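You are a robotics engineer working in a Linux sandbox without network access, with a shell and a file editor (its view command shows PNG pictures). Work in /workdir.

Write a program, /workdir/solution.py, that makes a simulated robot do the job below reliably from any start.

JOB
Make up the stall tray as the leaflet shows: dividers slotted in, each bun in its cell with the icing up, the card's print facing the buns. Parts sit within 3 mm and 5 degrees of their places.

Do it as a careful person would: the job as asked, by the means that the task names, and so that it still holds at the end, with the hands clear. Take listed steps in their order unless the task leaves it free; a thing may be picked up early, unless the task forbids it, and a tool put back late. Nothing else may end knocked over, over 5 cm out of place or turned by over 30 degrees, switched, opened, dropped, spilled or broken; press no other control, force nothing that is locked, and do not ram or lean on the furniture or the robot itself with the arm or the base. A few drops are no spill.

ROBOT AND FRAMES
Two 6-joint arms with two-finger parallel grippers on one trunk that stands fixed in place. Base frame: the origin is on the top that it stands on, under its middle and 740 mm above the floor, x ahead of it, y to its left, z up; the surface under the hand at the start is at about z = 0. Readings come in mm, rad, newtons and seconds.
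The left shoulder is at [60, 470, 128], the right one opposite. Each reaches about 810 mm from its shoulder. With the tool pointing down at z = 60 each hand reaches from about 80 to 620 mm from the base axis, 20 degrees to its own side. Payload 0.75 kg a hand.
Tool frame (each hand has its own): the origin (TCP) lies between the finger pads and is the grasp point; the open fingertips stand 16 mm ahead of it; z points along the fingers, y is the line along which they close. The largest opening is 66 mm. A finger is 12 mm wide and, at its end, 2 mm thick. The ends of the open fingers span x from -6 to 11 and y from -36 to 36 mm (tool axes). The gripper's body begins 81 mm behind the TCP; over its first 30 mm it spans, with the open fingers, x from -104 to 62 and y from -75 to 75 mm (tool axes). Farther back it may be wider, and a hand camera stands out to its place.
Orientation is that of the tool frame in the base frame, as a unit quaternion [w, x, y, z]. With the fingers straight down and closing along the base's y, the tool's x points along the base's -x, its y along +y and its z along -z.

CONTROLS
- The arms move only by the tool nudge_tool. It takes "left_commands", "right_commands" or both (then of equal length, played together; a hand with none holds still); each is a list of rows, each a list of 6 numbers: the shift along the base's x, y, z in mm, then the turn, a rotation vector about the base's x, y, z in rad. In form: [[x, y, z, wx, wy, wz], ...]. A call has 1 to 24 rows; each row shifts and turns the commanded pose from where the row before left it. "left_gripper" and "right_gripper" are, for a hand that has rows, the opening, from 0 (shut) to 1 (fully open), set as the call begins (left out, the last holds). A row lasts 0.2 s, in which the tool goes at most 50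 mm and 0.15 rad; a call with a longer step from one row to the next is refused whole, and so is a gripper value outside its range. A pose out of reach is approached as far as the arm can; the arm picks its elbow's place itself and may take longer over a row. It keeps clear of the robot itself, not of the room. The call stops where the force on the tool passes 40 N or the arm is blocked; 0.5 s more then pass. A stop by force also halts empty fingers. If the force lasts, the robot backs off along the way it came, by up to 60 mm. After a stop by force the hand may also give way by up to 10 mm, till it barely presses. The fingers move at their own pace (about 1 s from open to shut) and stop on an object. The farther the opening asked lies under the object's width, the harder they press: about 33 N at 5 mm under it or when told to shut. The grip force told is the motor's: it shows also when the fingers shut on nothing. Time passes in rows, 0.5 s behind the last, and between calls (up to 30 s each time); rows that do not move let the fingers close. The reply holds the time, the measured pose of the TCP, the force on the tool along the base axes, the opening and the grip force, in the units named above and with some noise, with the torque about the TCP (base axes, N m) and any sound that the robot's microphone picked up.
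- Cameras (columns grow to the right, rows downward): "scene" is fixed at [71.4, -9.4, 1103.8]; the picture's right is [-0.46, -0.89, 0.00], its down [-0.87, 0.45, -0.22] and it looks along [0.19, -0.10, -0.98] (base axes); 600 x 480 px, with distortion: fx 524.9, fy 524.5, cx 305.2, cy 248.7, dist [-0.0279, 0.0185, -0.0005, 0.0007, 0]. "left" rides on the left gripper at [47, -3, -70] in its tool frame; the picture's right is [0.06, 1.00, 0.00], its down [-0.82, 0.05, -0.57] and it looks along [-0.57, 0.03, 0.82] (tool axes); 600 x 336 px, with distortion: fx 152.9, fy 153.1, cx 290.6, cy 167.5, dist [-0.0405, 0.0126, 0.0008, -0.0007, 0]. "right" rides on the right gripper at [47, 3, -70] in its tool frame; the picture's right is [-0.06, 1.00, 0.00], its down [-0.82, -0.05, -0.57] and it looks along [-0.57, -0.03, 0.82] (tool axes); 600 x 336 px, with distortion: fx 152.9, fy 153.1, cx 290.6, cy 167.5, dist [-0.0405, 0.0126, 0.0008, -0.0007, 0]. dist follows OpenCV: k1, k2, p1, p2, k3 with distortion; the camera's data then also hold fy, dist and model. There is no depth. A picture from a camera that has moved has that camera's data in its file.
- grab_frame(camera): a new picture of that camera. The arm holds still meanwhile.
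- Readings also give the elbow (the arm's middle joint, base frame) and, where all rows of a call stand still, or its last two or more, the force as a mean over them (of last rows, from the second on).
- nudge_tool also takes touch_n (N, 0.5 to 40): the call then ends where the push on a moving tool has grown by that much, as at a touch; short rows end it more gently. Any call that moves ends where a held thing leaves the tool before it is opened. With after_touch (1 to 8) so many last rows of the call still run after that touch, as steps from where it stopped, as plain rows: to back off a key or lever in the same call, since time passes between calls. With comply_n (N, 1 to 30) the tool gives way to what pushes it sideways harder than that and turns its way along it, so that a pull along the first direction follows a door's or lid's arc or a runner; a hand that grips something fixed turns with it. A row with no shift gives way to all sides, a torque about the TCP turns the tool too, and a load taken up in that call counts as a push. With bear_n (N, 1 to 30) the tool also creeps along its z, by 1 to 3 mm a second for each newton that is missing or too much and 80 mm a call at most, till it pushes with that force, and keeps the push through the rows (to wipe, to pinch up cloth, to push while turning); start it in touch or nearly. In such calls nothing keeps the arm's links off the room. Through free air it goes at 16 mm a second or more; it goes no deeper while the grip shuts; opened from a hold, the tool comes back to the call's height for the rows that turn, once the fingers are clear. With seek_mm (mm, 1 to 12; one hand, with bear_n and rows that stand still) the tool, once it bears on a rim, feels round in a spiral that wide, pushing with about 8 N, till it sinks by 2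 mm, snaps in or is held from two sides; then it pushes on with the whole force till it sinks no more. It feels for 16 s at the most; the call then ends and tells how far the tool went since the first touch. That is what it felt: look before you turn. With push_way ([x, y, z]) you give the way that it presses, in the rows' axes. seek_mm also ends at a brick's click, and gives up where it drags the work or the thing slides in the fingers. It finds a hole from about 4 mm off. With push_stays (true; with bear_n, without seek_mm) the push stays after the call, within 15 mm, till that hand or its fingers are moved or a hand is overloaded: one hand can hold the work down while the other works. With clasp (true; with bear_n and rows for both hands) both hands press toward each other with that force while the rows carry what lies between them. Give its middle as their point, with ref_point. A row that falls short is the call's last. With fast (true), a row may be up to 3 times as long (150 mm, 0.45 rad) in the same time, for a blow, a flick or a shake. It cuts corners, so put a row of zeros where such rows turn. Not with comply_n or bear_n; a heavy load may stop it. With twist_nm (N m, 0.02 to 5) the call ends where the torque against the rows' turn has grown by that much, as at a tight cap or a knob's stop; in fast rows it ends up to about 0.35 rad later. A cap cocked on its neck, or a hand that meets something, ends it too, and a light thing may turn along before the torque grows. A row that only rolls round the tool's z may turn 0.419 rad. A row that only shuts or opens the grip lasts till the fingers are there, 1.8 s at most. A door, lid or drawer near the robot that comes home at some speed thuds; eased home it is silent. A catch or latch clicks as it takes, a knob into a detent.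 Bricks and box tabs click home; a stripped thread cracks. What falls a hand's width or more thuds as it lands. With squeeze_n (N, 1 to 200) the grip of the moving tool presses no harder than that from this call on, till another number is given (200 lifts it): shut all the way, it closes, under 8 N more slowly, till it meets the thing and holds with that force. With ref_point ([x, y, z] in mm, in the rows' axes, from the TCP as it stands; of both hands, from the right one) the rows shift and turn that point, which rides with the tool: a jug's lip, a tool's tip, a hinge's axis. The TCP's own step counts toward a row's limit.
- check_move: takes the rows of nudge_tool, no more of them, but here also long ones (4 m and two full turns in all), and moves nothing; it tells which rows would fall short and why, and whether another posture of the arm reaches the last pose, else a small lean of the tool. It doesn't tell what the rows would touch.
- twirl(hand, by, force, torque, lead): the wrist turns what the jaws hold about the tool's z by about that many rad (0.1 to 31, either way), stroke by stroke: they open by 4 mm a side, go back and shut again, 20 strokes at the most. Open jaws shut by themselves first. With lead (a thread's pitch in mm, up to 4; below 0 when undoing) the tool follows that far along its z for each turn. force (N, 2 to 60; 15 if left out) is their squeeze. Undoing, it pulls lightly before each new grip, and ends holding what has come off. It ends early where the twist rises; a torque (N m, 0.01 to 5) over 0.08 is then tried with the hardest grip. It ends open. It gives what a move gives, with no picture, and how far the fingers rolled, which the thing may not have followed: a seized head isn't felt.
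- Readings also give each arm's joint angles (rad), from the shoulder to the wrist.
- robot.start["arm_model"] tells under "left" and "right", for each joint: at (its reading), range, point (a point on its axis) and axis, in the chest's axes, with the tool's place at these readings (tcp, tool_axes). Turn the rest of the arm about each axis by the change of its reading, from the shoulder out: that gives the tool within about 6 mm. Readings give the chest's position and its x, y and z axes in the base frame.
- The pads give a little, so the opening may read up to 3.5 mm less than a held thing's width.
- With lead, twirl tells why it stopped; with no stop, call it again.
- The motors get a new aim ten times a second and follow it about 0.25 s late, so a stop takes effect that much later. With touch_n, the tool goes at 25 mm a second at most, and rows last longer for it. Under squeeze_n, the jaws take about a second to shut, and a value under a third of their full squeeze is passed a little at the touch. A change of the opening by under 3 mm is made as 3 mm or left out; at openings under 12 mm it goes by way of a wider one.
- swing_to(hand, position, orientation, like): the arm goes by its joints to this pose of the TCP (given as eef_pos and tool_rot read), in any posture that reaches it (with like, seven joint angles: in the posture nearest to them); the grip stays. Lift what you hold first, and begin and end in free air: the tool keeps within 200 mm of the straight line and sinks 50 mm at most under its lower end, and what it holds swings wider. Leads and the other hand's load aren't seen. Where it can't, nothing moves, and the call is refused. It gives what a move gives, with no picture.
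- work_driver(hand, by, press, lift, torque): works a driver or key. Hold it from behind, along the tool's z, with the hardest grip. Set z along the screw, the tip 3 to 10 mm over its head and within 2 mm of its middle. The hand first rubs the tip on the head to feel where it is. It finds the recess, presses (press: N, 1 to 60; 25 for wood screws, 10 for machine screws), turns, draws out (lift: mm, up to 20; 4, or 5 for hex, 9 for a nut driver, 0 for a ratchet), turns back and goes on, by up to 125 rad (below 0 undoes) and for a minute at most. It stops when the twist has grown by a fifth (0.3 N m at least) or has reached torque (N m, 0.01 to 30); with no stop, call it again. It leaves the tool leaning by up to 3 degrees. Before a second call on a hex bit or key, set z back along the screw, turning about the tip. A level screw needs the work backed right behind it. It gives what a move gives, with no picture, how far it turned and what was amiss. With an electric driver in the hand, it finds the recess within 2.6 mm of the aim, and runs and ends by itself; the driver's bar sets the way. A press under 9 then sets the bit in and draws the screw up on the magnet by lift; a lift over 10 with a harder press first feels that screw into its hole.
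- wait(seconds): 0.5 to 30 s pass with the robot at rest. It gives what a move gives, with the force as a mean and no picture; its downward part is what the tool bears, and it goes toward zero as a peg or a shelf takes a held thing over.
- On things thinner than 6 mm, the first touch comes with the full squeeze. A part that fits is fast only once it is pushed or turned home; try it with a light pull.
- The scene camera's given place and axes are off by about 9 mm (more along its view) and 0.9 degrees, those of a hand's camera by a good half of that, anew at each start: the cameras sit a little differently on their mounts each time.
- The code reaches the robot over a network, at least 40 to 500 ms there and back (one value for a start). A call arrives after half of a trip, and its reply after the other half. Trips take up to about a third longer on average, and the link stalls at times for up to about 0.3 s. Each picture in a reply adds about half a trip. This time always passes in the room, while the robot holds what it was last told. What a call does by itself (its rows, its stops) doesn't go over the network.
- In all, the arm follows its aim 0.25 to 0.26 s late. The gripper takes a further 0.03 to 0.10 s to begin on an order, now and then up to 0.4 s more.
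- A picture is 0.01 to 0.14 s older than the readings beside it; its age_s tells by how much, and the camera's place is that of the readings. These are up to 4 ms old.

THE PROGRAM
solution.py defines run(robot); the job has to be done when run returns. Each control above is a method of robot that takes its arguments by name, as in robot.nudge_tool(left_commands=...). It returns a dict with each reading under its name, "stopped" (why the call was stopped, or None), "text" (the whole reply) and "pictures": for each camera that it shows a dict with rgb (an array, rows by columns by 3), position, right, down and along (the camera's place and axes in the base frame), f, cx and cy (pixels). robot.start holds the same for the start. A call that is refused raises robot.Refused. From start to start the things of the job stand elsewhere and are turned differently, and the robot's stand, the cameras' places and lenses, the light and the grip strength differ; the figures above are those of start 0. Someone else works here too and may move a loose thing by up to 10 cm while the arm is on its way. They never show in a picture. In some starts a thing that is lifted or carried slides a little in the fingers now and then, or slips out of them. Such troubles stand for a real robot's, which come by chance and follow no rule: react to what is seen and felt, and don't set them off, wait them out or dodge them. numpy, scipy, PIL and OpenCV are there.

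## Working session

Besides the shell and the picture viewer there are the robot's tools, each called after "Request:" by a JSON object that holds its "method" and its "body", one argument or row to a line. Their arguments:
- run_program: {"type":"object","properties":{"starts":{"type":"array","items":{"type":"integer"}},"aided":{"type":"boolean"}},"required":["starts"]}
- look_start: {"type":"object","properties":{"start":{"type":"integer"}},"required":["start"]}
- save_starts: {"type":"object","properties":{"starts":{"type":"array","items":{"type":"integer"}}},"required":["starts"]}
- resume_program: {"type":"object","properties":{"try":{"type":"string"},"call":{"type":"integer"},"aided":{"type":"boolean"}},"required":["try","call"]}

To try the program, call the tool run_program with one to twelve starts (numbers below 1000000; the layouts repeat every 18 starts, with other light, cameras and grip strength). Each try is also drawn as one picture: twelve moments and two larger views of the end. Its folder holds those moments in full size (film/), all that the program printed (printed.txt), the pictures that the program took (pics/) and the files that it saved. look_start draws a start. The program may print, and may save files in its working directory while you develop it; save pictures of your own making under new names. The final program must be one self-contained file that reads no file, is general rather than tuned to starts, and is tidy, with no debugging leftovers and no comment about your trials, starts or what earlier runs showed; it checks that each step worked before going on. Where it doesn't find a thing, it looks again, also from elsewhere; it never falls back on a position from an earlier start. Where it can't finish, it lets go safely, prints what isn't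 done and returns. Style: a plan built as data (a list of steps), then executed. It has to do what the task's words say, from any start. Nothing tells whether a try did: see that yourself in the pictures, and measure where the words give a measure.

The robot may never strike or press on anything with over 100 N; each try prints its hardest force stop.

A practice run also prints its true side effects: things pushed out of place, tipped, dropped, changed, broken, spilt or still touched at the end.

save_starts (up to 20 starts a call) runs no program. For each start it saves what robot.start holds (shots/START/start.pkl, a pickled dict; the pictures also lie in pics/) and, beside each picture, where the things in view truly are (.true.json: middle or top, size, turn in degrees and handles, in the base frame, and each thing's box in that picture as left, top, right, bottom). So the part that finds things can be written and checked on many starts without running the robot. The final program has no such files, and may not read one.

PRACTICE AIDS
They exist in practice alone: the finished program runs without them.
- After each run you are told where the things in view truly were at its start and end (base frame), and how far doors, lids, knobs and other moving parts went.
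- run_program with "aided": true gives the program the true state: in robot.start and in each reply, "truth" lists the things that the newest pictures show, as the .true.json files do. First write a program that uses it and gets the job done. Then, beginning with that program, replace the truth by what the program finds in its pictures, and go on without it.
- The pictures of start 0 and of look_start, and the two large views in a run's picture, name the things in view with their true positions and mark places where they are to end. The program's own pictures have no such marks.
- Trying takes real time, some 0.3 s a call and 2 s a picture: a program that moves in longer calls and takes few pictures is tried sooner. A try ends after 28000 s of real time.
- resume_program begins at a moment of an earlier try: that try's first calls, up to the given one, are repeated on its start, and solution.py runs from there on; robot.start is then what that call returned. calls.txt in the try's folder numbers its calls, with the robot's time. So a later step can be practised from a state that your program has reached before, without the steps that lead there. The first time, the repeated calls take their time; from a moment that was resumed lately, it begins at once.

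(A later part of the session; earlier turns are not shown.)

```bash
cd /workdir && cat src/d_arm.py src/e_bench.py
```

```text
# ---------------------------------------------------------------- the arms
# Joints: waist, shoulder, elbow, forearm roll, wrist, tool roll.

UPPER_ARM, FOREARM, HAND = (59.4, 0.0, 300.0), 300.0, 200.0
LOWEST = np.array([-2.9, -1.7, 0.55, -1.5, 0.2, -2.97])
HIGHEST = np.array([2.9, 1.15, 2.95, 1.5, 2.12, 2.97])
FULL_OPENING = 66.0
MOUNTS = {"left": twist([47.2051, -2.9418, -70.0181, -0.49, -0.461, 1.4597]),
          "right": twist([47.208, 2.6684, -70.0647, -0.4685, -0.4974, 1.5745])}
HOUSING = np.vstack([box_points(box, 22) for box in ((-40, 62, -75, 75, -125, -81), (-106, -40, -28, 28, -160, -81),
                                                     (-38, 38, -42, 42, -230, -125))])


def finger_points(opening):
    """Points on both fingers, in the tool frame."""
    z = np.array([16, 11, 5, -3, -12, -22, -32, -44, -58, -70, -80])
    back, front = np.interp(z, (-58, 16), (-30, -3)), np.interp(z, (-50, -28, 16), (27, 17, 9))
    inner, outer = np.interp(z, (-55, 16), (7, 0)), np.interp(z, (-50, -28, 10, 16), (29, 21, 3.5, 2))
    P = np.vstack([np.c_[x, y + opening / 2, z] for x in np.linspace(back, front, 4) for y in (inner, outer)])
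    return np.vstack([P, P * [1, -1, 1]])


def tool_pose(p, heading, lean=0.0):
    """The tool at p, pointing down and by lean toward the heading, its camera looking that way."""
    return pose(p, rot(EZ * heading) @ rot(EY * (np.pi - lean)))


class Arm:
    """One arm, in terms of its readings. Its soft joints are led by their sag and friction."""

    def __init__(self, robot, side):
        self.robot, self.side, self.mount = robot, side, MOUNTS[side]
        self.shoulder = np.add(robot.start["arm_model"][side]["point"][1], robot.start["chest position"])
        self.trim, self.aim = np.zeros((2, 6)), None
        self.read(robot.start)

    def links(self, q):
        """Poses of the elbow, the wrist and the tool."""
        elbow = pose(self.shoulder, rot(EZ * q[0]) @ rot(EY * q[1])) @ pose(UPPER_ARM, rot(EY * q[2]) @ rot(EZ * q[3]))
        wrist = elbow @ pose(EZ * FOREARM, rot(EY * q[4]) @ rot(EZ * q[5]))
        return elbow, wrist, wrist @ pose(EZ * HAND)

    def forward(self, q):
        return self.links(q)[2]

    def inverse(self, T):
        x, y, z = T[:3, 3] - HAND * T[:3, 2] - self.shoulder
        upper, crook = np.linalg.norm(UPPER_ARM), np.arctan2(UPPER_ARM[0], UPPER_ARM[2])
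        bend = np.arccos(np.clip((x * x + y * y + z * z - upper ** 2 - FOREARM ** 2) / (2 * upper * FOREARM), -1, 1))
        tip = np.arctan2(np.hypot(x, y), z) - np.arctan2(FOREARM * np.sin(bend), upper + FOREARM * np.cos(bend))
        waist = np.arctan2(y, x)
        M = (rot(EZ * waist) @ rot(EY * (tip + bend))).T @ T[:3, :3]
        return np.array([waist, tip - crook, bend + crook, np.arctan2(M[1, 2], M[0, 2]),
                         np.arccos(np.clip(M[2, 2], -1, 1)), np.arctan2(M[2, 1], -M[2, 0])])

    def read(self, reply):
        self.q = self.inverse(pose(reply[self.side + "_eef_pos"], quat_to_rot(reply[self.side + "_tool_rot"])))
        self.opening, self.angles = reply[self.side + "_opening"], list(reply[self.side + "_joint angles"])

    def lead(self, q, way):
        """The joint aim that has the arm at q while its joints run the given ways (-1 to 1)."""
        sag = np.array([0, -16 * np.sin(q[1] + 0.2) - 10 * np.sin(q[1] + q[2]), -8, 0, 0, 0])
        friction = np.array([2, 11 + 0.38 * abs(sag[1]), 9, 4, 5, 2.5])
        return q + (sag + way * friction) / 1000 + self.trim[0] + way * self.trim[1]

    def take_charge(self):
        """Sets the aim to where the arm stands, for when it is not known where the aim lies."""
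        self.aim = self.forward(self.lead(self.q, 0))
        w = rotvec(self.aim[:3, :3])
        half = np.linalg.norm(w) / 2
        self.read(self.robot.swing_to(hand=self.side, position=self.aim[:3, 3].tolist(), like=self.angles,
                                      orientation=[np.cos(half), *(unit(w) * np.sin(half))]))

    def send(self, aims, **options):
        """Runs the commanded pose through the aims."""
        rows = []
        for aim in aims:
            step = gap(aim, self.aim)
            parts = int(max(np.linalg.norm(step[:3]) / 48, np.linalg.norm(step[3:]) / 0.145)) + 1
            rows, self.aim = rows + [(step / parts).tolist()] * parts, aim
        for chunk in np.array_split(rows, (len(rows) + 23) // 24):
            reply = self.robot.nudge_tool(**{self.side + "_commands": chunk.tolist()}, **options)
            self.read(reply)
            reason = reply["stopped"] or next((key for key in reply if "out of reach" in key), None)
            if reason:
                self.take_charge()
                raise Trouble(f"the {self.side} arm was stopped: {reason}")

    def follow(self, path, rest=True, **options):
        """Leads the joints along a path, a row for each point; at rest the lead is taken off so that they stay."""
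        aims, way = [], np.zeros(6)
        for q, step in zip(path, np.diff(np.vstack([self.q, path]), axis=0)):
            way = np.clip(way + step / 0.0006, -1, 1)
            aims.append(self.forward(self.lead(q, way)))
        self.send(aims + ([aims[-1]] * 2 + [self.forward(self.lead(path[-1], 0))] if rest else []), **options)
        return way

    def reach(self, path, **options):
        """Follows a path through free air and learns from where the joints end."""
        way = self.follow(path, **options)
        short = np.clip(path[-1] - self.q, -0.008, 0.008) * (np.abs(way) == 1)
        self.trim = np.clip(self.trim + 0.3 * np.array([short, short * way]), -0.008, 0.008)

    def set_opening(self, opening, **options):
        self.send([self.aim], **{self.side + "_gripper": float(np.clip(opening / FULL_OPENING, 0, 1))}, **options)


class Belief:
    """A Kalman filter over the errors of both arms and the scene camera and the places of tray and stand.

    An arm has six joint offsets, two joints' give under its weight, and the shift and turn of its hand."""

    SLOTS = {"left": np.r_[0:14], "right": np.r_[14:28], "scene": np.r_[28:34], "tray": np.r_[34:37],
             "stand": np.r_[37:40]}
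    SCATTER = {"hand": spread(0.5, 0.5, 0.5, *[0.15 * DEG] * 3), "scene": spread(1.5, 1.5, 6, 0.02, 0.02, 0.3 * DEG)}

    def __init__(self, arms):
        arm = [*np.array([1.2, 1.5, 1.5, 2.5, 2, 2, 0.4, 0.4]) * DEG, 1, 1, 1, *[0.4 * DEG] * 3]
        self.arms, self.x = arms, np.zeros(40)
        self.P = spread(*arm, *arm, 6, 6, 9, *[0.6 * DEG] * 3, *[1.0] * 6)

    @staticmethod
    def _offsets(e, q):
        return e[:6] + [0, e[6] * np.sin(q[1] + 0.2), e[7] * np.sin(q[1] + q[2]), 0, 0, 0]

    def tool(self, arm, q=None, x=None):
        """Where the tool truly is at the readings q."""
        q, e = arm.q if q is None else q, (self.x if x is None else x)[self.SLOTS[arm.side]]
        return arm.forward(q + self._offsets(e, q)) @ twist(e[8:])

    def joints(self, arm, T):
        """The readings at which the tool truly is at T."""
        e = self.x[self.SLOTS[arm.side]]
        q = arm.inverse(T @ inv(twist(e[8:])))
        return q - self._offsets(e, q - e[:6])

    def eye(self, view, x=None):
        if view.camera == "scene":
            return view.told @ twist((self.x if x is None else x)[self.SLOTS["scene"]])
        arm = self.arms[view.camera]
        return self.tool(arm, arm.inverse(view.told @ inv(MOUNTS[arm.side])), x) @ arm.mount

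    def place(self, name, x=None):
        px, py, yaw = (self.x if x is None else x)[self.SLOTS[name]]
        return flat(px, py, 0, yaw)

    def put(self, name, T):
        i = self.SLOTS[name]
        self.x[i], self.P[i], self.P[:, i] = (T[0, 3], T[1, 3], yaw_of(T)), 0, 0
        self.loosen(name, 25, 4 * DEG)

    def loosen(self, name, shift, turn):
        i = self.SLOTS[name]
        self.P[np.ix_(i, i)] += spread(shift, shift, turn)

    def _linear(self, view, name, x, around):
        """How the thing's pose in the camera differs from around, and how that changes with the state."""
        def miss(x):
            return untwist(inv(self.eye(view, x) @ around) @ self.place(name, x))
        base, J = miss(x), np.zeros((6, len(x)))
        for i in np.r_[self.SLOTS[view.camera], self.SLOTS[name]]:
            J[:, i] = (miss(x + 1e-5 * np.eye(len(x))[i]) - base) / 1e-5
        return base, J

    def scatter(self, view):
        return self.SCATTER["scene" if view.camera == "scene" else "hand"]

    def expect(self, view, name):
        """The pose in which the camera should see the thing, and its covariance."""
        guess = inv(self.eye(view)) @ self.place(name)
        J = self._linear(view, name, self.x, guess)[1]
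        return guess, J @ self.P @ J.T + self.scatter(view)

    def learn(self, view, name, fit):
        """Takes in a fit. Gives the thing's pose as this picture has it, which holds best close to this posture."""
        noise = np.linalg.inv(fit.info + 1e-6 * np.eye(6)) + self.scatter(view)
        guess, doubt = self.expect(view, name)
        miss = untwist(inv(guess) @ fit.T)
        if miss @ np.linalg.solve(doubt + noise, miss) > 25:
            self.loosen(name, 25, 4 * DEG)
        x = self.x
        for _ in range(4):
            miss, J = self._linear(view, name, x, fit.T)
            gain = np.linalg.solve(J @ self.P @ J.T + noise, J @ self.P).T
            x = self.x + gain @ (J @ (x - self.x) - miss)
        keep = np.eye(len(x)) - gain @ J
        self.x, self.P = x, keep @ self.P @ keep.T + gain @ noise @ gain.T
        guess = inv(self.eye(view)) @ self.place(name)
        pull = fit.info @ untwist(inv(guess) @ fit.T)
        return self.place(name) @ twist(np.linalg.solve(fit.info + np.linalg.inv(self.scatter(view)), pull))


def paced(arm, corners, speed):
    """Joint rows along straight joint moves between the corners, eased in and out; speed in mm a row."""
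    fine = np.vstack([corners[:1], *(np.linspace(a, b, 7)[1:] for a, b in zip(corners[:-1], corners[1:]))])
    poses = [arm.forward(q) for q in fine]
    steps = np.array([gap(b, a) for a, b in zip(poses[:-1], poses[1:])])
    rows = np.r_[0, np.cumsum(np.maximum(np.linalg.norm(steps[:, :3], axis=1),
                                         300 * np.linalg.norm(steps[:, 3:], axis=1)) / speed + 1e-6)]
    pace = np.r_[0.4, 0.8, np.ones(max(int(np.ceil(rows[-1] - 2.3)), 0)), 0.7, 0.3, 0.1]
    when = np.cumsum(pace) / pace.sum() * rows[-1]
    return np.array([np.interp(when, rows, joint) for joint in fine.T]).T


# ---------------------------------------------------------------- what stands where

POLE = Solid([(-50, 50, -50, 50, 0, 90), (-100, 25, -25, 25, 0, 600)], [], [TABLE_COLOUR] * 6)
PLINTH = Solid([(-200, 105, -105, 105, 0, 22), (-70, 70, -70, 70, 0, 170)], [], [TABLE_COLOUR] * 6)
BOARD = Solid([(-4, 170, -214, 214, -12, 302)], [], [TABLE_COLOUR] * 6)
CLUTTER_HEIGHT = 100.0
BUN_DOUBT = spread(8, 8, 3, 0.001, 0.001, 0.001)
BALL = np.array([[x, y, z] for x in (-1, 0, 1) for y in (-1, 0, 1) for z in (-1, 0, 1)], float)


class Part:
    """A loose thing: what it is on (table, stand, tray or a hand; "lost" if that is not known) and its pose there."""

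    def __init__(self, name, shape, on, at):
        self.name, self.shape, self.on, self.at, self.gripped_at = name, shape, on, at, None
        self.hull = shape.skin[::37] if isinstance(shape, Dome) else box_points(shape.bounds.T, 12)


class Bench:
    """The robot's picture of the work table, kept up from its cameras."""

    def __init__(self, robot):
        self.robot, self.arms = robot, {side: Arm(robot, side) for side in MOUNTS}
        self.belief, self.found, self.leaflets = Belief(self.arms), set(), []
        self.parts = [Part("long divider", LONG, "stand", flat(0, 60, 6)), Part("card", CARD, "stand", flat(90, -19.5, 6))]
        self.parts += [Part("short divider", SHORT, "stand", flat(-70, y, 6)) for y in (20, -20, -60)]
        self.parts += [Part(name, shape, "lost", None) for name, shape in BUNS.items() for _ in range(2)]
        self.charted, self.to_clutter = np.zeros(TopView.XY.shape[:2], bool), None

    def frame(self, name):
        if name in self.arms:
            return self.belief.tool(self.arms[name])
        return np.eye(4) if name == "table" else self.belief.place(name)

    def where(self, part):
        return self.frame(part.on) @ part.at

    def on(self, name):
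        return [part for part in self.parts if part.on == name]

    def load(self, arm):
        return [apply(part.at, part.hull) for part in self.on(arm.side)]

    def bodies(self, but=()):
        """The kit as placed shapes, but for the given parts and all that is on the given carriers."""
        fixtures = [(shape, self.frame(name)) for name, shape in (("tray", TRAY), ("stand", STAND))
                    if name in self.found and name not in but]
        carriers = [name for name in ("table", *self.found, *self.arms) if name not in but]
        return fixtures + [(part.shape, self.where(part)) for part in self.parts
                           if part.on in carriers and part not in but]

    def limbs(self, arm):
        """Sets of points whose hulls cover the arm."""
        elbow, wrist, _ = arm.links(arm.q)
        joints, tool = [arm.shoulder * [1, 1, 0], arm.shoulder, elbow[:3, 3], wrist[:3, 3]], self.frame(arm.side)
        return ([np.vstack([a + 55 * unit(BALL), b + 55 * unit(BALL)]) for a, b in zip(joints[:-1], joints[1:])]
                + [apply(tool, HOUSING), apply(tool, finger_points(arm.opening))])

    def look(self, camera):
        view = View(camera, self.robot.grab_frame(camera=camera)["pictures"][camera])
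        if camera in self.arms:
            self.arms[camera].q = self.arms[camera].inverse(view.told @ inv(MOUNTS[camera]))
        self.mask(view)
        return view

    def mask(self, view):
        view.free[:] = 1
        back = inv(self.belief.eye(view))
        for arm in self.arms.values():
            if arm.side == view.camera:
                for hull in Fingers(arm.opening).hulls:
                    view.hide(apply(inv(arm.mount), hull), 2)
            else:
                for limb in self.limbs(arm):
                    view.hide(apply(back, limb), 3)

    def find_fingers(self, view):
        """Learns how the camera sits on its hand from the fingers in its picture; tells whether they were found."""
        arm, told = self.arms[view.camera], inv(MOUNTS[view.camera])
        view.free[:], carry = 1, adjoint(inv(told))
        doubt, fingers = carry @ spread(3, 3, 6, *[0.35 * DEG] * 3) @ carry.T, Fingers(arm.opening)
        fit = max((Fit(view, fingers, told, doubt, (), WIDE, pose((x, 0, z)) @ told)
                   for x in (-6, -2, 2, 6) for z in (-12, -6, 0, 6, 12)), key=lambda fit: fit.score)
        if fit.score > 0.66:
            arm.mount = inv(fit.T)
        self.mask(view)
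        return fit.score > 0.66

    def fixture(self, name):
        plates, buns = ([(part.shape, part.at) for part in self.on(name) if isinstance(part.shape, kind)]
                        for kind in (Solid, Dome))
        return Group([(TRAY if name == "tray" else STAND, np.eye(4)), *plates], buns)

    def others(self, view, but):
        back = inv(self.belief.eye(view))
        return [(shape, back @ T) for shape, T in self.bodies(but)]

    def sight(self, view, name):
        """The pose of the tray or stand as the picture has it, or None where it is not seen near its place."""
        fit = best_fit(view, self.fixture(name), *self.belief.expect(view, name), self.others(view, [name]))
        enough = np.interp(self.belief.eye(view)[2, 3], (130, 200), (0.35, 0.5))
        return self.belief.learn(view, name, fit) if fit.score > enough and fit.count > 120 else None

    def search(self, view, name):
        """Looks for the tray or stand all over the picture; tells whether it was found."""
        eye, fits = self.belief.eye(view), []
        for spot in TopView(view, eye, 18).fixtures():
            rivals = {(other, turn): Fit(view, self.fixture(other), inv(eye) @ spot @ flat(0, 0, 0, turn) @ flat(0, y),
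                                         spread(12, 12, 8, 0.04, 0.04, 0.06))
                      for other, y in (("tray", -8), ("stand", 0)) for turn in (0, np.pi)}
            first, second = sorted(rivals, key=lambda key: -rivals[key].score)[:2]
            if first[0] == name and rivals[first].score > max(0.55, rivals[second].score + 0.04):
                fits.append(rivals[first])
        fits = [fit for fit in fits if fit.count > 120]
        if fits:
            self.belief.put(name, eye @ max(fits, key=lambda fit: fit.score).T)
            self.found.add(name)
        return bool(fits) and self.sight(view, name) is not None

    def find_leaflets(self, view):
        eye = self.belief.eye(view)
        for foot in TopView(view, eye, 0).leaflets():
            guess = inv(eye) @ foot @ LEAFLET_LEAN
            fit = best_fit(view, LEAFLET, guess, spread(10, 25, 5, 0.005, 0.01, 0.03), self.others(view, []))
            if fit.score > 0.7 and fit.count > 120:
                T = eye @ fit.T
                self.leaflets = [old for old in self.leaflets if np.linalg.norm(gap(old, T)[:3]) > 250] + [T]

    def find_print(self, view):
        """Turns the card on the stand round, in thought, if its print proves to be on the other face."""
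        for card in (part for part in self.on("stand") if part.shape is CARD and "stand" in self.found):
            T = inv(self.belief.eye(view)) @ self.where(card)
            P, facing = apply(T, [[x, 0, z] for x in range(-20, 21, 5) for z in range(30, 61, 5)]), inv(T)[:3, 3]
            if view.shows(P).all() and abs(unit(facing)[1]) > 0.25:
                _, green, blue = view.colours(view.project(P)[None])[0].T + 4
                if (np.median(green / blue) > 1.6) != (facing[1] < 0):
                    card.at = card.at @ flat(0, 0, 0, np.pi)

    def find_buns(self, view):
        """Brings the places of the loose buns up to date from all that the picture shows of them."""
        eye = self.belief.eye(view)
        top, boards = TopView(view, eye, 28), [(LEAFLET, inv(eye) @ T) for T in self.leaflets]
        for name, shape in BUNS.items():
            loose = [part for part in self.parts if part.name == name and part.on in ("table", "lost")]
            known = [self.where(part)[:2, 3] for part in self.parts
                     if isinstance(part.shape, Dome) and part not in loose and part.on != "lost"]
            others, pairs = self.others(view, loose) + boards, []
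            for spot in top.buns(shape) if loose else ():
                fit = Fit(view, shape, inv(eye) @ raised(spot, shape.HALF_HEIGHT), BUN_DOUBT, others, NEAR)
                T = pose((eye @ fit.T)[:3, 3])
                if fit.score > 0.52 and fit.count > 25 and all(np.linalg.norm(T[:2, 3] - xy) > 35 for xy in known):
                    pairs += [(140 - fit.score if part.on == "lost" else np.linalg.norm(gap(T, part.at)[:2]), part, T)
                              for part in loose]
            while pairs and min(pair[0] for pair in pairs) < 140:
                _, part, T = min(pairs, key=lambda pair: pair[0])
                part.on, part.at = "table", T
                pairs = [pair for pair in pairs if pair[1] is not part and pair[2] is not T]

    def chart(self, view):
        """Notes where the table is bare or bears the kit; on all the rest something may stand."""
        self.charted |= TopView(view, self.belief.eye(view), 0).bare()
        ground = np.dstack([TopView.XY, np.zeros(self.charted.shape)])
        for shape, T in self.bodies(self.arms):
            self.charted |= box_distance(apply(inv(T), ground), *shape.bounds) < 40
        clutter = ndimage.binary_opening(~self.charted, np.ones((5, 5)))
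        self.to_clutter = ndimage.distance_transform_edt(~clutter) * TopView.STEP

    def leeway(self, P):
        """Distance of points from where unknown things may stand."""
        cells = (P[:, :2] - TopView.XY[0, 0]).T / TopView.STEP
        aside = 0 if self.to_clutter is None else ndimage.map_coordinates(self.to_clutter, cells, order=0)
        return np.hypot(aside, np.maximum(P[:, 2] - CLUTTER_HEIGHT, 0)) - np.maximum(CLUTTER_HEIGHT - P[:, 2], 0) * (aside == 0)

    def clearance(self, P, but=(), floor=True):
        """Distance of points from the table and all that stands on it."""
        fixed = [(POLE, np.eye(4))] + [(PLINTH, flat(*arm.shoulder[:2])) for arm in self.arms.values()]
        room = P[:, 2].copy() if floor else np.full(len(P), np.inf)
        for shape, T in self.bodies(but) + fixed + [(BOARD, T) for T in self.leaflets]:
            Q = apply(inv(T), P)
            rough = box_distance(Q, *shape.bounds)
            near = rough < 15
            rough[near] = shape.distance(Q[near])
            room = np.minimum(room, rough)
        return room

    def flesh(self, arm, q, opening, load):
        """Points on the forearm, the hand and its load, and how far the arm reaches out around each."""
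        hand = np.vstack([HOUSING, finger_points(opening), *load])
        forearm = np.linspace(*[T[:3, 3] for T in arm.links(q)[:2]], 8)
        girth = np.r_[np.full(8, 45), np.full(len(HOUSING), 8), np.zeros(len(hand) - len(HOUSING))]
        return np.vstack([forearm, apply(self.belief.tool(arm, q), hand)]), girth

    def room(self, arm, postures, opening, load=(), but=(), wary=False):
        """How much room the arm and its load (sets of points in the tool frame) have in each of the postures.

        Wary, it also counts on unknown things, and on a bun anywhere on the table."""
        points, girths = zip(*(self.flesh(arm, q, opening, load) for q in postures))
        P = np.vstack(points)
        room = self.clearance(P, [*but, *self.arms])
        if wary:
            room = np.min([room, self.leeway(P), P[:, 2] - 2 * Dome.HALF_HEIGHT + 8], axis=0)
        return (room.reshape(len(postures), -1) - girths[0]).min(1)

    def apart(self, arm, postures, opening, other, other_q, other_opening, load=()):
        """How much room the arm has in each of the postures beside the other arm."""
        P, girth = self.flesh(other, other_q, other_opening, self.load(other) if other_q is other.q else ())
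        tree, room = spatial.cKDTree(P), []
        for q in postures:
            Q, own = self.flesh(arm, q, opening, load)
            distance, nearest = tree.query(Q, distance_upper_bound=130)
            room.append((np.minimum(distance, 130) - own - np.r_[girth, 0][nearest]).min())
        return np.array(room)
```

```bash
cd /workdir && cat src/f_motion.py src/g_plates.py
```

```text
# ---------------------------------------------------------------- getting about

BRISK, STEADY, GENTLE = 40.0, 14.0, 5.0
MARGIN = 20.0
# Spots that a hand looks at in search of things: x, and y toward the hand's own side.
LOOKOUTS = ((340, 170), (260, 0), (400, 330), (380, -50), (300, 560), (120, 240), (560, 330), (480, 600), (130, 680))


def within(q, spare=0.0):
    return bool(np.all((q > LOWEST + spare) & (q < HIGHEST - spare)))


class Mover(Bench):
    """Moves the hands about the bench, in true poses."""

    def other(self, arm):
        return next(other for other in self.arms.values() if other is not arm)

    def strain(self, arm, T, opening, but=(), above=45.0):
        """How awkward it is to bring the tool down to T: infinite where it is out of reach or there is no room."""
        postures = [self.belief.joints(arm, raised(T, height)) for height in (0, above)]
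        if not all(within(q, 0.04) for q in postures):
            return np.inf
        room, q = self.room(arm, postures, opening, (), but).min(), postures[1]
        if room < 0:
            return np.inf
        return max(6 - room, 0) / 4 + 4 * max(0.9 - q[2], 0) + 4 * max(q[2] - 2.6, 0) + abs(q[3]) + 0.05 * abs(q[5])

    def route(self, arm, goal, opening, margin):
        """The corners of a way with a margin all along, out of a web of postures above and nearer the shoulder."""
        start, load, other = arm.q, self.load(arm), self.other(arm)

        def room(postures):
            return np.minimum(self.room(arm, postures, opening, load, wary=True),
                              self.apart(arm, postures, opening, other, other.q, other.opening, load))

        def distance(a, b):
            return np.linalg.norm((a - b) * [400, 400, 400, 150, 200, 150], axis=-1)

        def clear(postures):
            need = np.min([slack + 0.2 * distance(postures, q) for q, slack in zip((start, goal), ends)], 0)
            return room(postures) > np.minimum(need, margin) - 2

        def passable(a, b):
            return clear(np.linspace(a, b, int(distance(a, b) / 25) + 3)[1:-1]).all()

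        ends, nodes = room([start, goal]), []
        if passable(start, goal):
            return np.array([start, goal])
        for swing, roll in np.ndindex(3, 3):
            T = arm.forward(start + (goal - start) * np.r_[[swing] * 5, roll] / 2)
            outward = unit((T[:3, 3] - arm.shoulder) * [1, 1, 0])
            nodes += [arm.inverse(moved(T, lift * EZ - pull * outward))
                      for lift in (0, 25, 55, 100, 180) for pull in (0, 70, 160)]
        nodes = np.array([q for q in nodes if within(q)] + [start])
        nodes = np.vstack([start, goal, nodes[clear(nodes)]])
        cost, passed = distance(nodes[:, None], nodes[None]) + 30, set()
        cost[0, 1] = cost[1, 0] = 0
        for _ in range(250):
            before = csgraph.dijkstra(cost, indices=1, return_predecessors=True)[1]
            if before[0] < 0:
                break
            way = [0]
            while way[-1] != 1:
                way.append(before[way[-1]])
            for a, b in zip(way[:-1], way[1:]):
                if (a, b) not in passed and not passable(nodes[a], nodes[b]):
                    cost[a, b] = cost[b, a] = 0
                    break
                passed.add((a, b))
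            else:
                return nodes[way]
        if margin < 4:
            raise Trouble(f"the {arm.side} arm finds no free way")
        return self.route(arm, goal, opening, margin / 2)

    def travel(self, arm, T, opening=None):
        """Takes the tool to T round all that is known to stand about; an empty hand goes to the opening meanwhile."""
        goal = self.belief.joints(arm, T)
        if not within(goal):
            raise Trouble(f"the {arm.side} arm does not reach there")
        options = {} if opening is None else {arm.side + "_gripper": opening / FULL_OPENING}
        arm.reach(paced(arm, self.route(arm, goal, max(arm.opening, opening or 0), MARGIN), BRISK), **options)

    def line(self, arm, T, speed):
        """Joint rows that take the tool straight to T."""
        here = self.frame(arm.side)
        step = gap(T, here)
        shares = np.linspace(0, 1, int(np.linalg.norm(step[:3]) / 20) + 2)[1:]
        corners = np.array([arm.q, *(self.belief.joints(arm, moved(here, share * step)) for share in shares)])
        if not within(corners[-1], -0.06):
            raise Trouble(f"the {arm.side} arm does not reach there")
        return paced(arm, corners, speed)

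    def glide(self, arm, T, speed=STEADY):
        arm.reach(self.line(arm, T, speed))

    def settle(self, arm, T, point, slack):
        """Glides to T again and again till a point of the tool is within the slack, sideways and in height."""
        for _ in range(6):
            off = apply(self.frame(arm.side), point) - apply(T, point)
            if np.hypot(*off[:2]) < slack[0] and abs(off[2]) < slack[1]:
                break
            self.glide(arm, T, GENTLE)

    def rise(self, arm, height, speed=STEADY):
        self.glide(arm, raised(self.frame(arm.side), height), speed)

    def aside(self, arm):
        """The pose in which an arm waits at its own side: folded and high, or level and low with a load."""
        spot, load = arm.shoulder * [1, 1, 0] + 190 * EX, self.load(arm)
        for height in range(90, 290, 20) if load else ():
            T = tool_pose(spot + (70, 0, height), 0)
            if self.room(arm, [self.belief.joints(arm, T)], arm.opening, load, wary=True)[0] > MARGIN:
                return T
        return tool_pose(spot + 290 * EZ, 0)

    def park(self, arm):
        if np.linalg.norm(gap(self.frame(arm.side), self.aside(arm))[:3]) > 60:
            self.travel(arm, self.aside(arm))

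    def withdraw(self):
        """From wherever the arms are: up, in toward the shoulders and round to the sides."""
        for arm in self.arms.values():
            arm.take_charge()
            here, parked = arm.forward(arm.q), arm.inverse(self.aside(arm))
            up = arm.inverse(raised(here, np.clip(290 - here[2, 3], 0, 70)))
            corners = [arm.q, up if within(up, -0.15) else arm.q, np.r_[arm.q[0], parked[1:5], arm.q[5]], parked]
            arm.reach(paced(arm, np.array(corners), BRISK))

    def overlook(self, arm, x, y, height=230.0):
        """A picture from an empty hand that stands high and back from a spot on the table and looks at it."""
        way = np.array([x, y, 0]) - arm.shoulder * [1, 1, 0]
        span = np.linalg.norm(way)
        for reach in np.arange(np.clip(span - 110, 190, 480), 180, -40):
            lean = np.clip(np.arctan2(span - reach + 50, height + 70) - 15 * DEG, -10 * DEG, 35 * DEG)
            T = tool_pose(arm.shoulder * [1, 1, 0] + reach * unit(way) + height * EZ, np.arctan2(way[1], way[0]), lean)
            q = self.belief.joints(arm, T)
            if within(q) and self.room(arm, [q], FULL_OPENING)[0] > MARGIN:
                self.travel(arm, T, FULL_OPENING)
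                break
        return self.look(arm.side)

    def find_fixtures(self, view):
        """Sights the tray and the stand, searching for each that is not at its place; gives those that were seen."""
        return {name for name in ("tray", "stand")
                if name in self.found and self.sight(view, name) is not None or self.search(view, name)}

    def get_bearings(self):
        """Finds the tray, the stand and the leaflets, and learns how cameras and arms are off."""
        self.withdraw()
        views = [self.look("scene")]
        self.find_fixtures(views[0])
        self.find_leaflets(views[0])
        for arm in self.arms.values():
            side, fingers_found = np.sign(arm.shoulder[1]), False
            for x, y in LOOKOUTS[:4]:
                view = self.overlook(arm, x, side * y)
                fingers_found = fingers_found or self.find_fingers(view)
                if fingers_found:
                    views.append(view)
                    if ("stand" if side > 0 else "tray") in self.find_fixtures(view):
                        break
            if not fingers_found:
                raise Trouble(f"the {arm.side} camera does not show its fingers")
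            self.park(arm)
        if len(self.found) < 2:
            raise Trouble("the tray or the stand was not found")
        self.find_leaflets(views[0])
        for view in views:
            self.find_print(view)
            self.find_buns(view)
            self.chart(view)


# ---------------------------------------------------------------- dividers and card

TIP = np.array([3.0, 0.0, 16.0])
PLATE_OPENING = 24.0
# How deep the fingertips go over the top edge, and where along the plate they may hold it, each with the least lean
# (degrees) at which the camera then sees enough of an end or a notch to set the plate in.
HOLDS = {LONG: (13, {-40: -30, 40: -30, -95: 90, 95: 90}), SHORT: (13, {-30: 10, -60: -30, 30: 90, 60: 90}),
         CARD: (18, {-14: -30, -29: 90, 14: 90, 29: 90})}
CARRIED, JOLTED = np.array([[1.0, 1.2, 0.7 * DEG], [1.5, 2.0, 3 * DEG]])
PINCH_DOUBT = spread(0.01, 0.5, 0.01, 0.5 * DEG, 0.01 * DEG, 0.6 * DEG)
STAND_DOUBT = spread(1.5, 1, 0.3, 0.3 * DEG, 0.1 * DEG, 0.6 * DEG)
AIR_DOUBT = spread(8, 8, 8, 2 * DEG, 2 * DEG, 3 * DEG)
SEAT_DOUBT = spread(1, 0.4, 3, 0.5 * DEG, 2 * DEG, 0.3 * DEG)
# A stance is a plate's pose against its seat: its shift toward the end nearer the fingers, how far that end and the
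# other are aside, and their heights. The near end goes into its slot first, slides to the slot's end, the far end
# follows, and then both sink. Each stage is a list of stances, with the rows to take to each and how it sways there.
DEPTH = RIM - FLOOR
POISED = np.array([-2.2, 0, 0, DEPTH + 4, DEPTH + 18])
STAGES = (
    [((-2.2, 0, 0, DEPTH - 7, DEPTH + 8), 16, (0, 1, 0, 0, 0))],
    [((1.8, 0, 0, DEPTH - 7, DEPTH + 4), 7, (0, 0, 0, 0, 0)), ((1.8, 0, 0, DEPTH - 9, DEPTH - 6), 16, (0, 0, 1.3, 0, 0))],
    [((0.3, 0, 0, 6, 6), 10, (1, 0, 0, 0, 0)), ((0, 0, 0, -3, -3), 10, (0.7, 0.4, 0.4, 0, 0))],
)


def holds(arm, part):
    """Whether the opening is that of fingers shut on the part."""
    width = np.ptp(part.shape.bounds[:, 1])
    return max(width - 8, 0.3 * width) < arm.opening < 1.1 * width + 2


def tool_for(shape, G, stance):
    """The pose of the tool, in a seat's frame, that gives a plate held in the grip G a stance."""
    along, near_y, far_y, near_z, far_z = stance
    way, length = np.sign(G[0, 3]), 2 * shape.bounds[1, 0]
    return twist([way * along, (near_y + far_y) / 2, (near_z + far_z) / 2,
                  0, way * (far_z - near_z) / length, way * (near_y - far_y) / length]) @ G


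def plate_grips(shape):
    """Poses of the tool in a plate's frame, each with its cost and whether it serves to set the plate in."""
    depth, offsets = HOLDS[shape]
    for offset, way, lean in itertools.product(offsets, (1, -1), (0, 10, -10, 20, -20, 30, -30, 40)):
        G = tool_pose((way * offset, 0, shape.bounds[1, 2] - depth), np.arccos(way), lean * DEG) @ pose(-TIP)
        yield abs(lean) / 30 + abs(offset) / shape.bounds[1, 0] * 1.2, G, lean >= offsets[offset]


class PlateHandler(Mover):
    """Takes dividers and the card from the stand and slots them into the tray."""

    def plan_plate(self, part, seats):
        """The hand and grip to take the plate, those to set it in, the seat, and where the hands meet if they must."""
        here, grips, takes, sets = self.where(part), list(plate_grips(part.shape)), [], []
        if part.on in self.arms:
            takes, grips = [(0.0, self.arms[part.on], len(grips))], grips + [(0.0, inv(part.at), True)]
        for arm in self.arms.values():
            for i, (cost, G, setting) in enumerate(grips):
                if part.on not in self.arms:
                    takes.append((cost + self.strain(arm, here @ G, PLATE_OPENING, [part]), arm, i))
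                for seat in seats if setting else ():
                    goal = self.frame("tray") @ seat
                    if within(self.belief.joints(arm, goal @ tool_for(part.shape, G, POISED))):
                        sets.append((cost + self.strain(arm, goal @ G, 14, [part]), arm, i, seat))
        takes, sets = ([option for option in options if option[0] < np.inf] for options in (takes, sets))
        pairs = [(take[0] + put[0] + (0 if take[1] is put[1] else 3), take, put) for take in takes for put in sets
                 if take[1] is not put[1] or take[2] == put[2]]
        tried = 0
        for _, (_, giver, i), (_, setter, j, seat) in sorted(pairs, key=lambda pair: pair[0]):
            first, second = grips[i][1], grips[j][1]
            if giver is setter:
                return giver, first, setter, second, seat, None
            if tried < 30 and self.hands_fit(first, second):
                tried, meeting = tried + 1, self.meeting(part, giver, first, setter, second)
                if meeting is not None:
                    return giver, first, setter, second, seat, meeting
        raise Trouble(f"no grip takes the {part.name} to its place")

    @staticmethod
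    def hands_fit(first, second):
        tips = [finger_points(opening) for opening in (0, PLATE_OPENING, 1.5 * PLATE_OPENING)]
        a, b = (apply(G, np.vstack([HOUSING, *tips])) for G in (first, second))
        return spatial.cKDTree(a).query(b, distance_upper_bound=24)[0].min() > 24

    def meeting(self, part, giver, first, taker, second):
        """A pose of the plate, low over the table, at which both hands reach their grips with ease."""
        options = []
        for x, y, z in itertools.product((180, 250, 320), (-70, 0, 70), (60, 110)):
            for yaw in np.arange(0, 360, 30) * DEG:
                T = flat(x, y, z, yaw)
                a, b = self.belief.joints(giver, T @ first), self.belief.joints(taker, T @ second)
                if within(a, 0.15) and within(b, 0.15):
                    options.append((abs(a[3]) + abs(b[3]) - min(a[2], b[2], 1.2) + z / 100, T, a, b))
        for _, T, a, b in sorted(options, key=lambda option: option[0])[:25]:
            if (self.room(giver, [a], PLATE_OPENING, [apply(inv(first), part.hull)], [part])[0] > MARGIN
                    and self.room(taker, [b], PLATE_OPENING, (), [part])[0] > MARGIN
                    and self.apart(giver, [a], 5, taker, b, PLATE_OPENING)[0] > 8):
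                return T
        return None

    def spot_plate(self, view, part, near, doubt):
        """The pose of a plate that is close to the pose near, or None where the picture does not show it there."""
        eye = self.belief.eye(view)
        fit = Fit(view, part.shape, inv(eye) @ near, doubt, self.others(view, [part]), NEAR)
        if fit.score < 0.45 or doubt is AIR_DOUBT:
            fit = best_fit(view, part.shape, inv(eye) @ near, doubt, self.others(view, [part]))
        return eye @ fit.T if fit.score > 0.45 and fit.count > 25 else None

    def track(self, view, part, doubt):
        """Brings the pose of a plate in the fingers up to date."""
        arm = self.arms[part.on]
        T = Fit(view, part.shape, inv(arm.mount) @ part.gripped_at, PINCH_DOUBT, None, NEAR[1:]).T
        slide = Strip(view, part.shape, T).slide(apply(inv(part.gripped_at), TIP - 7 * EZ) * [1, 0, 1], doubt)
        T = Fit(view, part.shape, inv(arm.mount) @ part.gripped_at @ slide, PINCH_DOUBT, None, NEAR[1:]).T
        part.at = arm.mount @ T
        if np.linalg.norm(untwist(slide) / [2.5, 1, 3, 1, 1.5 * DEG, 1]) > 1:
            part.gripped_at = part.gripped_at @ slide

    def pinch(self, arm, part, T):
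        """Shuts the fingers on the plate, which is at T."""
        arm.set_opening(0, squeeze_n=200)
        if not holds(arm, part):
            arm.set_opening(PLATE_OPENING)
            raise Trouble(f"the fingers did not shut on the {part.name}")
        at = inv(self.frame(arm.side)) @ T
        square = rot(np.cross(at[:3, 1], EY * np.sign(at[1, 1])))
        at = pose(TIP, square) @ pose(-TIP) @ at
        part.on = arm.side
        part.at = part.gripped_at = moved(at, -EY * at[1, 3])

    def look_aslant(self, arm, T, across):
        """A picture from beside the tool pose T, on that side of a plate where the hand has more room."""
        def cost(T):
            q, other = self.belief.joints(arm, T), self.other(arm)
            crowded = self.apart(arm, [q], arm.opening, other, other.q, other.opening)[0] < MARGIN
            return min(self.strain(arm, T, PLATE_OPENING, above=0), 9) + 9 * crowded

        options = [(cost(moved(T, way * 45 * across)) + 4 * (way == 0), way) for way in (1, -1, 0)]
        self.travel(arm, moved(T, min(options)[1] * 45 * across), PLATE_OPENING)
        return self.look(arm.side)

    def find_plate(self, view, part, doubt):
        """Brings the pose of a plate that is to be grasped up to date, and gives it."""
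        carrier = self.sight(view, part.on) if part.on in self.found else self.frame(part.on)
        T = None if carrier is None else self.spot_plate(view, part, carrier @ part.at, doubt)
        if T is None:
            raise Trouble(f"the {part.name} is not where it was")
        part.at = inv(carrier) @ T
        return T

    def grasp_plate(self, arm, part, G):
        """Brings the open fingers down over the plate by sight and shuts them."""
        depth, T = HOLDS[part.shape][0], self.where(part)
        if part.on in self.arms:
            T = self.find_plate(self.look_aslant(arm, raised(T @ G, depth + 45), T[:3, 1]), part, AIR_DOUBT)
        self.travel(arm, raised(T @ G, depth + 45), PLATE_OPENING)
        for height in (depth + 10, 0):
            T = self.find_plate(self.look(arm.side), part, STAND_DOUBT)
            self.glide(arm, raised(T @ G, height), STEADY if height else GENTLE)
        self.pinch(arm, part, T)

    def take_plate(self, arm, part, G):
        doubt = CARRIED if part.on == "stand" else JOLTED
        self.park(self.other(arm))
        self.grasp_plate(arm, part, G)
        self.rise(arm, 42, GENTLE)
        self.track(self.look(arm.side), part, doubt)

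    def hand_over(self, part, taker, G, meeting):
        giver = self.arms[part.on]
        self.park(taker)
        self.travel(giver, meeting @ inv(part.at))
        self.track(self.look(giver.side), part, CARRIED)
        self.grasp_plate(taker, part, G)
        giver.set_opening(PLATE_OPENING)
        self.glide(giver, self.frame(giver.side) @ pose(-40 * EZ))
        self.park(giver)
        self.track(self.look(taker.side), part, JOLTED)

    def stance(self, part, goal):
        way = int(np.sign(inv(part.at)[0, 3]))
        ends = np.outer([way, -way], part.shape.bounds[1] * EX)
        near, far = apply(inv(goal) @ self.where(part), ends) - ends
        return np.array([way * (near[0] + far[0]) / 2, near[1], far[1], near[2], far[2]])

    def see_tray(self, view):
        tray = self.sight(view, "tray")
        if tray is None:
            raise Trouble("the tray is not where it was")
        return tray

    def sway(self, arm, part, goal, stage, size):
        """Leads the plate through a stage, swaying by that size so that it finds its slots."""
        stances = [self.stance(part, goal)]
        for stance, rows, sway in stage:
            t = np.arange(1, rows + 1)
            swing = size * np.sin(0.9 * t) * np.minimum((rows - t) / 3, 1)
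            stances += list(stances[-1] + np.outer(np.minimum(1.3 * t / rows, 1), stance - stances[-1])
                            + np.outer(swing, sway))
        poses = [goal @ tool_for(part.shape, inv(part.at), stance) for stance in stances[1:]]
        arm.follow(np.array([self.belief.joints(arm, T) for T in poses]))
        self.belief.loosen("tray", 2, 0.5 * DEG)

    def lower(self, arm, part, seat):
        """Works the plate into its slots, choosing each stage by what the hand's camera shows."""
        tries = np.zeros(len(STAGES))
        for _ in range(12):
            view = self.look(arm.side)
            self.track(view, part, JOLTED if tries.any() else CARRIED)
            goal = self.see_tray(view) @ seat
            along, aside, _, near, far = self.stance(part, goal)
            if tries[2] and max(near, far) < 5.5:
                return
            stage = 0 if near > DEPTH - 3.5 or abs(aside) > 2.5 or along < -5 else 1 if far > DEPTH - 3 else 2
            if tries[stage] == 3:
                break
            if stage == 0:
                poised = goal @ tool_for(part.shape, inv(part.at), POISED)
                if near > DEPTH + 9:
                    self.glide(arm, poised, GENTLE)
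                    continue
                end = apply(part.at, np.sign(inv(part.at)[0, 3]) * part.shape.bounds[1] * EX)
                self.settle(arm, poised, end, (0.9, 3))
            tries[stage] += 1
            self.sway(arm, part, goal, STAGES[stage], 0.2 + 0.7 * tries[stage])
        raise Trouble(f"the {part.name} does not go into its slots")

    def check_plate(self, arm, part, seat):
        """Looks from beside the plate whether it sits in its seat."""
        view = self.look_aslant(arm, raised(self.frame(arm.side), 25), (self.frame("tray") @ seat)[:3, 1])
        part.on = "lost"
        tray = self.see_tray(view)
        T = self.spot_plate(view, part, tray @ seat, SEAT_DOUBT)
        if T is None:
            raise Trouble(f"the {part.name} is not seen in the tray")
        part.on, part.at = "tray", inv(tray) @ T
        ends = np.outer(part.shape.bounds[:, 0], EX)
        if np.any(np.abs(apply(inv(seat) @ part.at, ends) - ends) > (3, 2.5, 5)):
            raise Trouble(f"the {part.name} does not sit in its slots")
        part.at = seat

    def slot_in(self, part, place):
        """The whole step for a divider or the card."""
        seats = [place] if part.shape is CARD else [place, place @ flat(0, 0, 0, np.pi)]
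        giver, first, arm, second, seat, meeting = self.plan_plate(part, seats)
        if part.on not in self.arms:
            self.take_plate(giver, part, first)
        if meeting is not None:
            self.hand_over(part, arm, second, meeting)
        self.travel(arm, raised(self.frame("tray") @ seat, DEPTH + 25) @ inv(part.at))
        self.lower(arm, part, seat)
        arm.set_opening(14)
        part.on, part.at = "tray", seat
        self.rise(arm, HOLDS[part.shape][0] + 22)
        self.check_plate(arm, part, seat)
```

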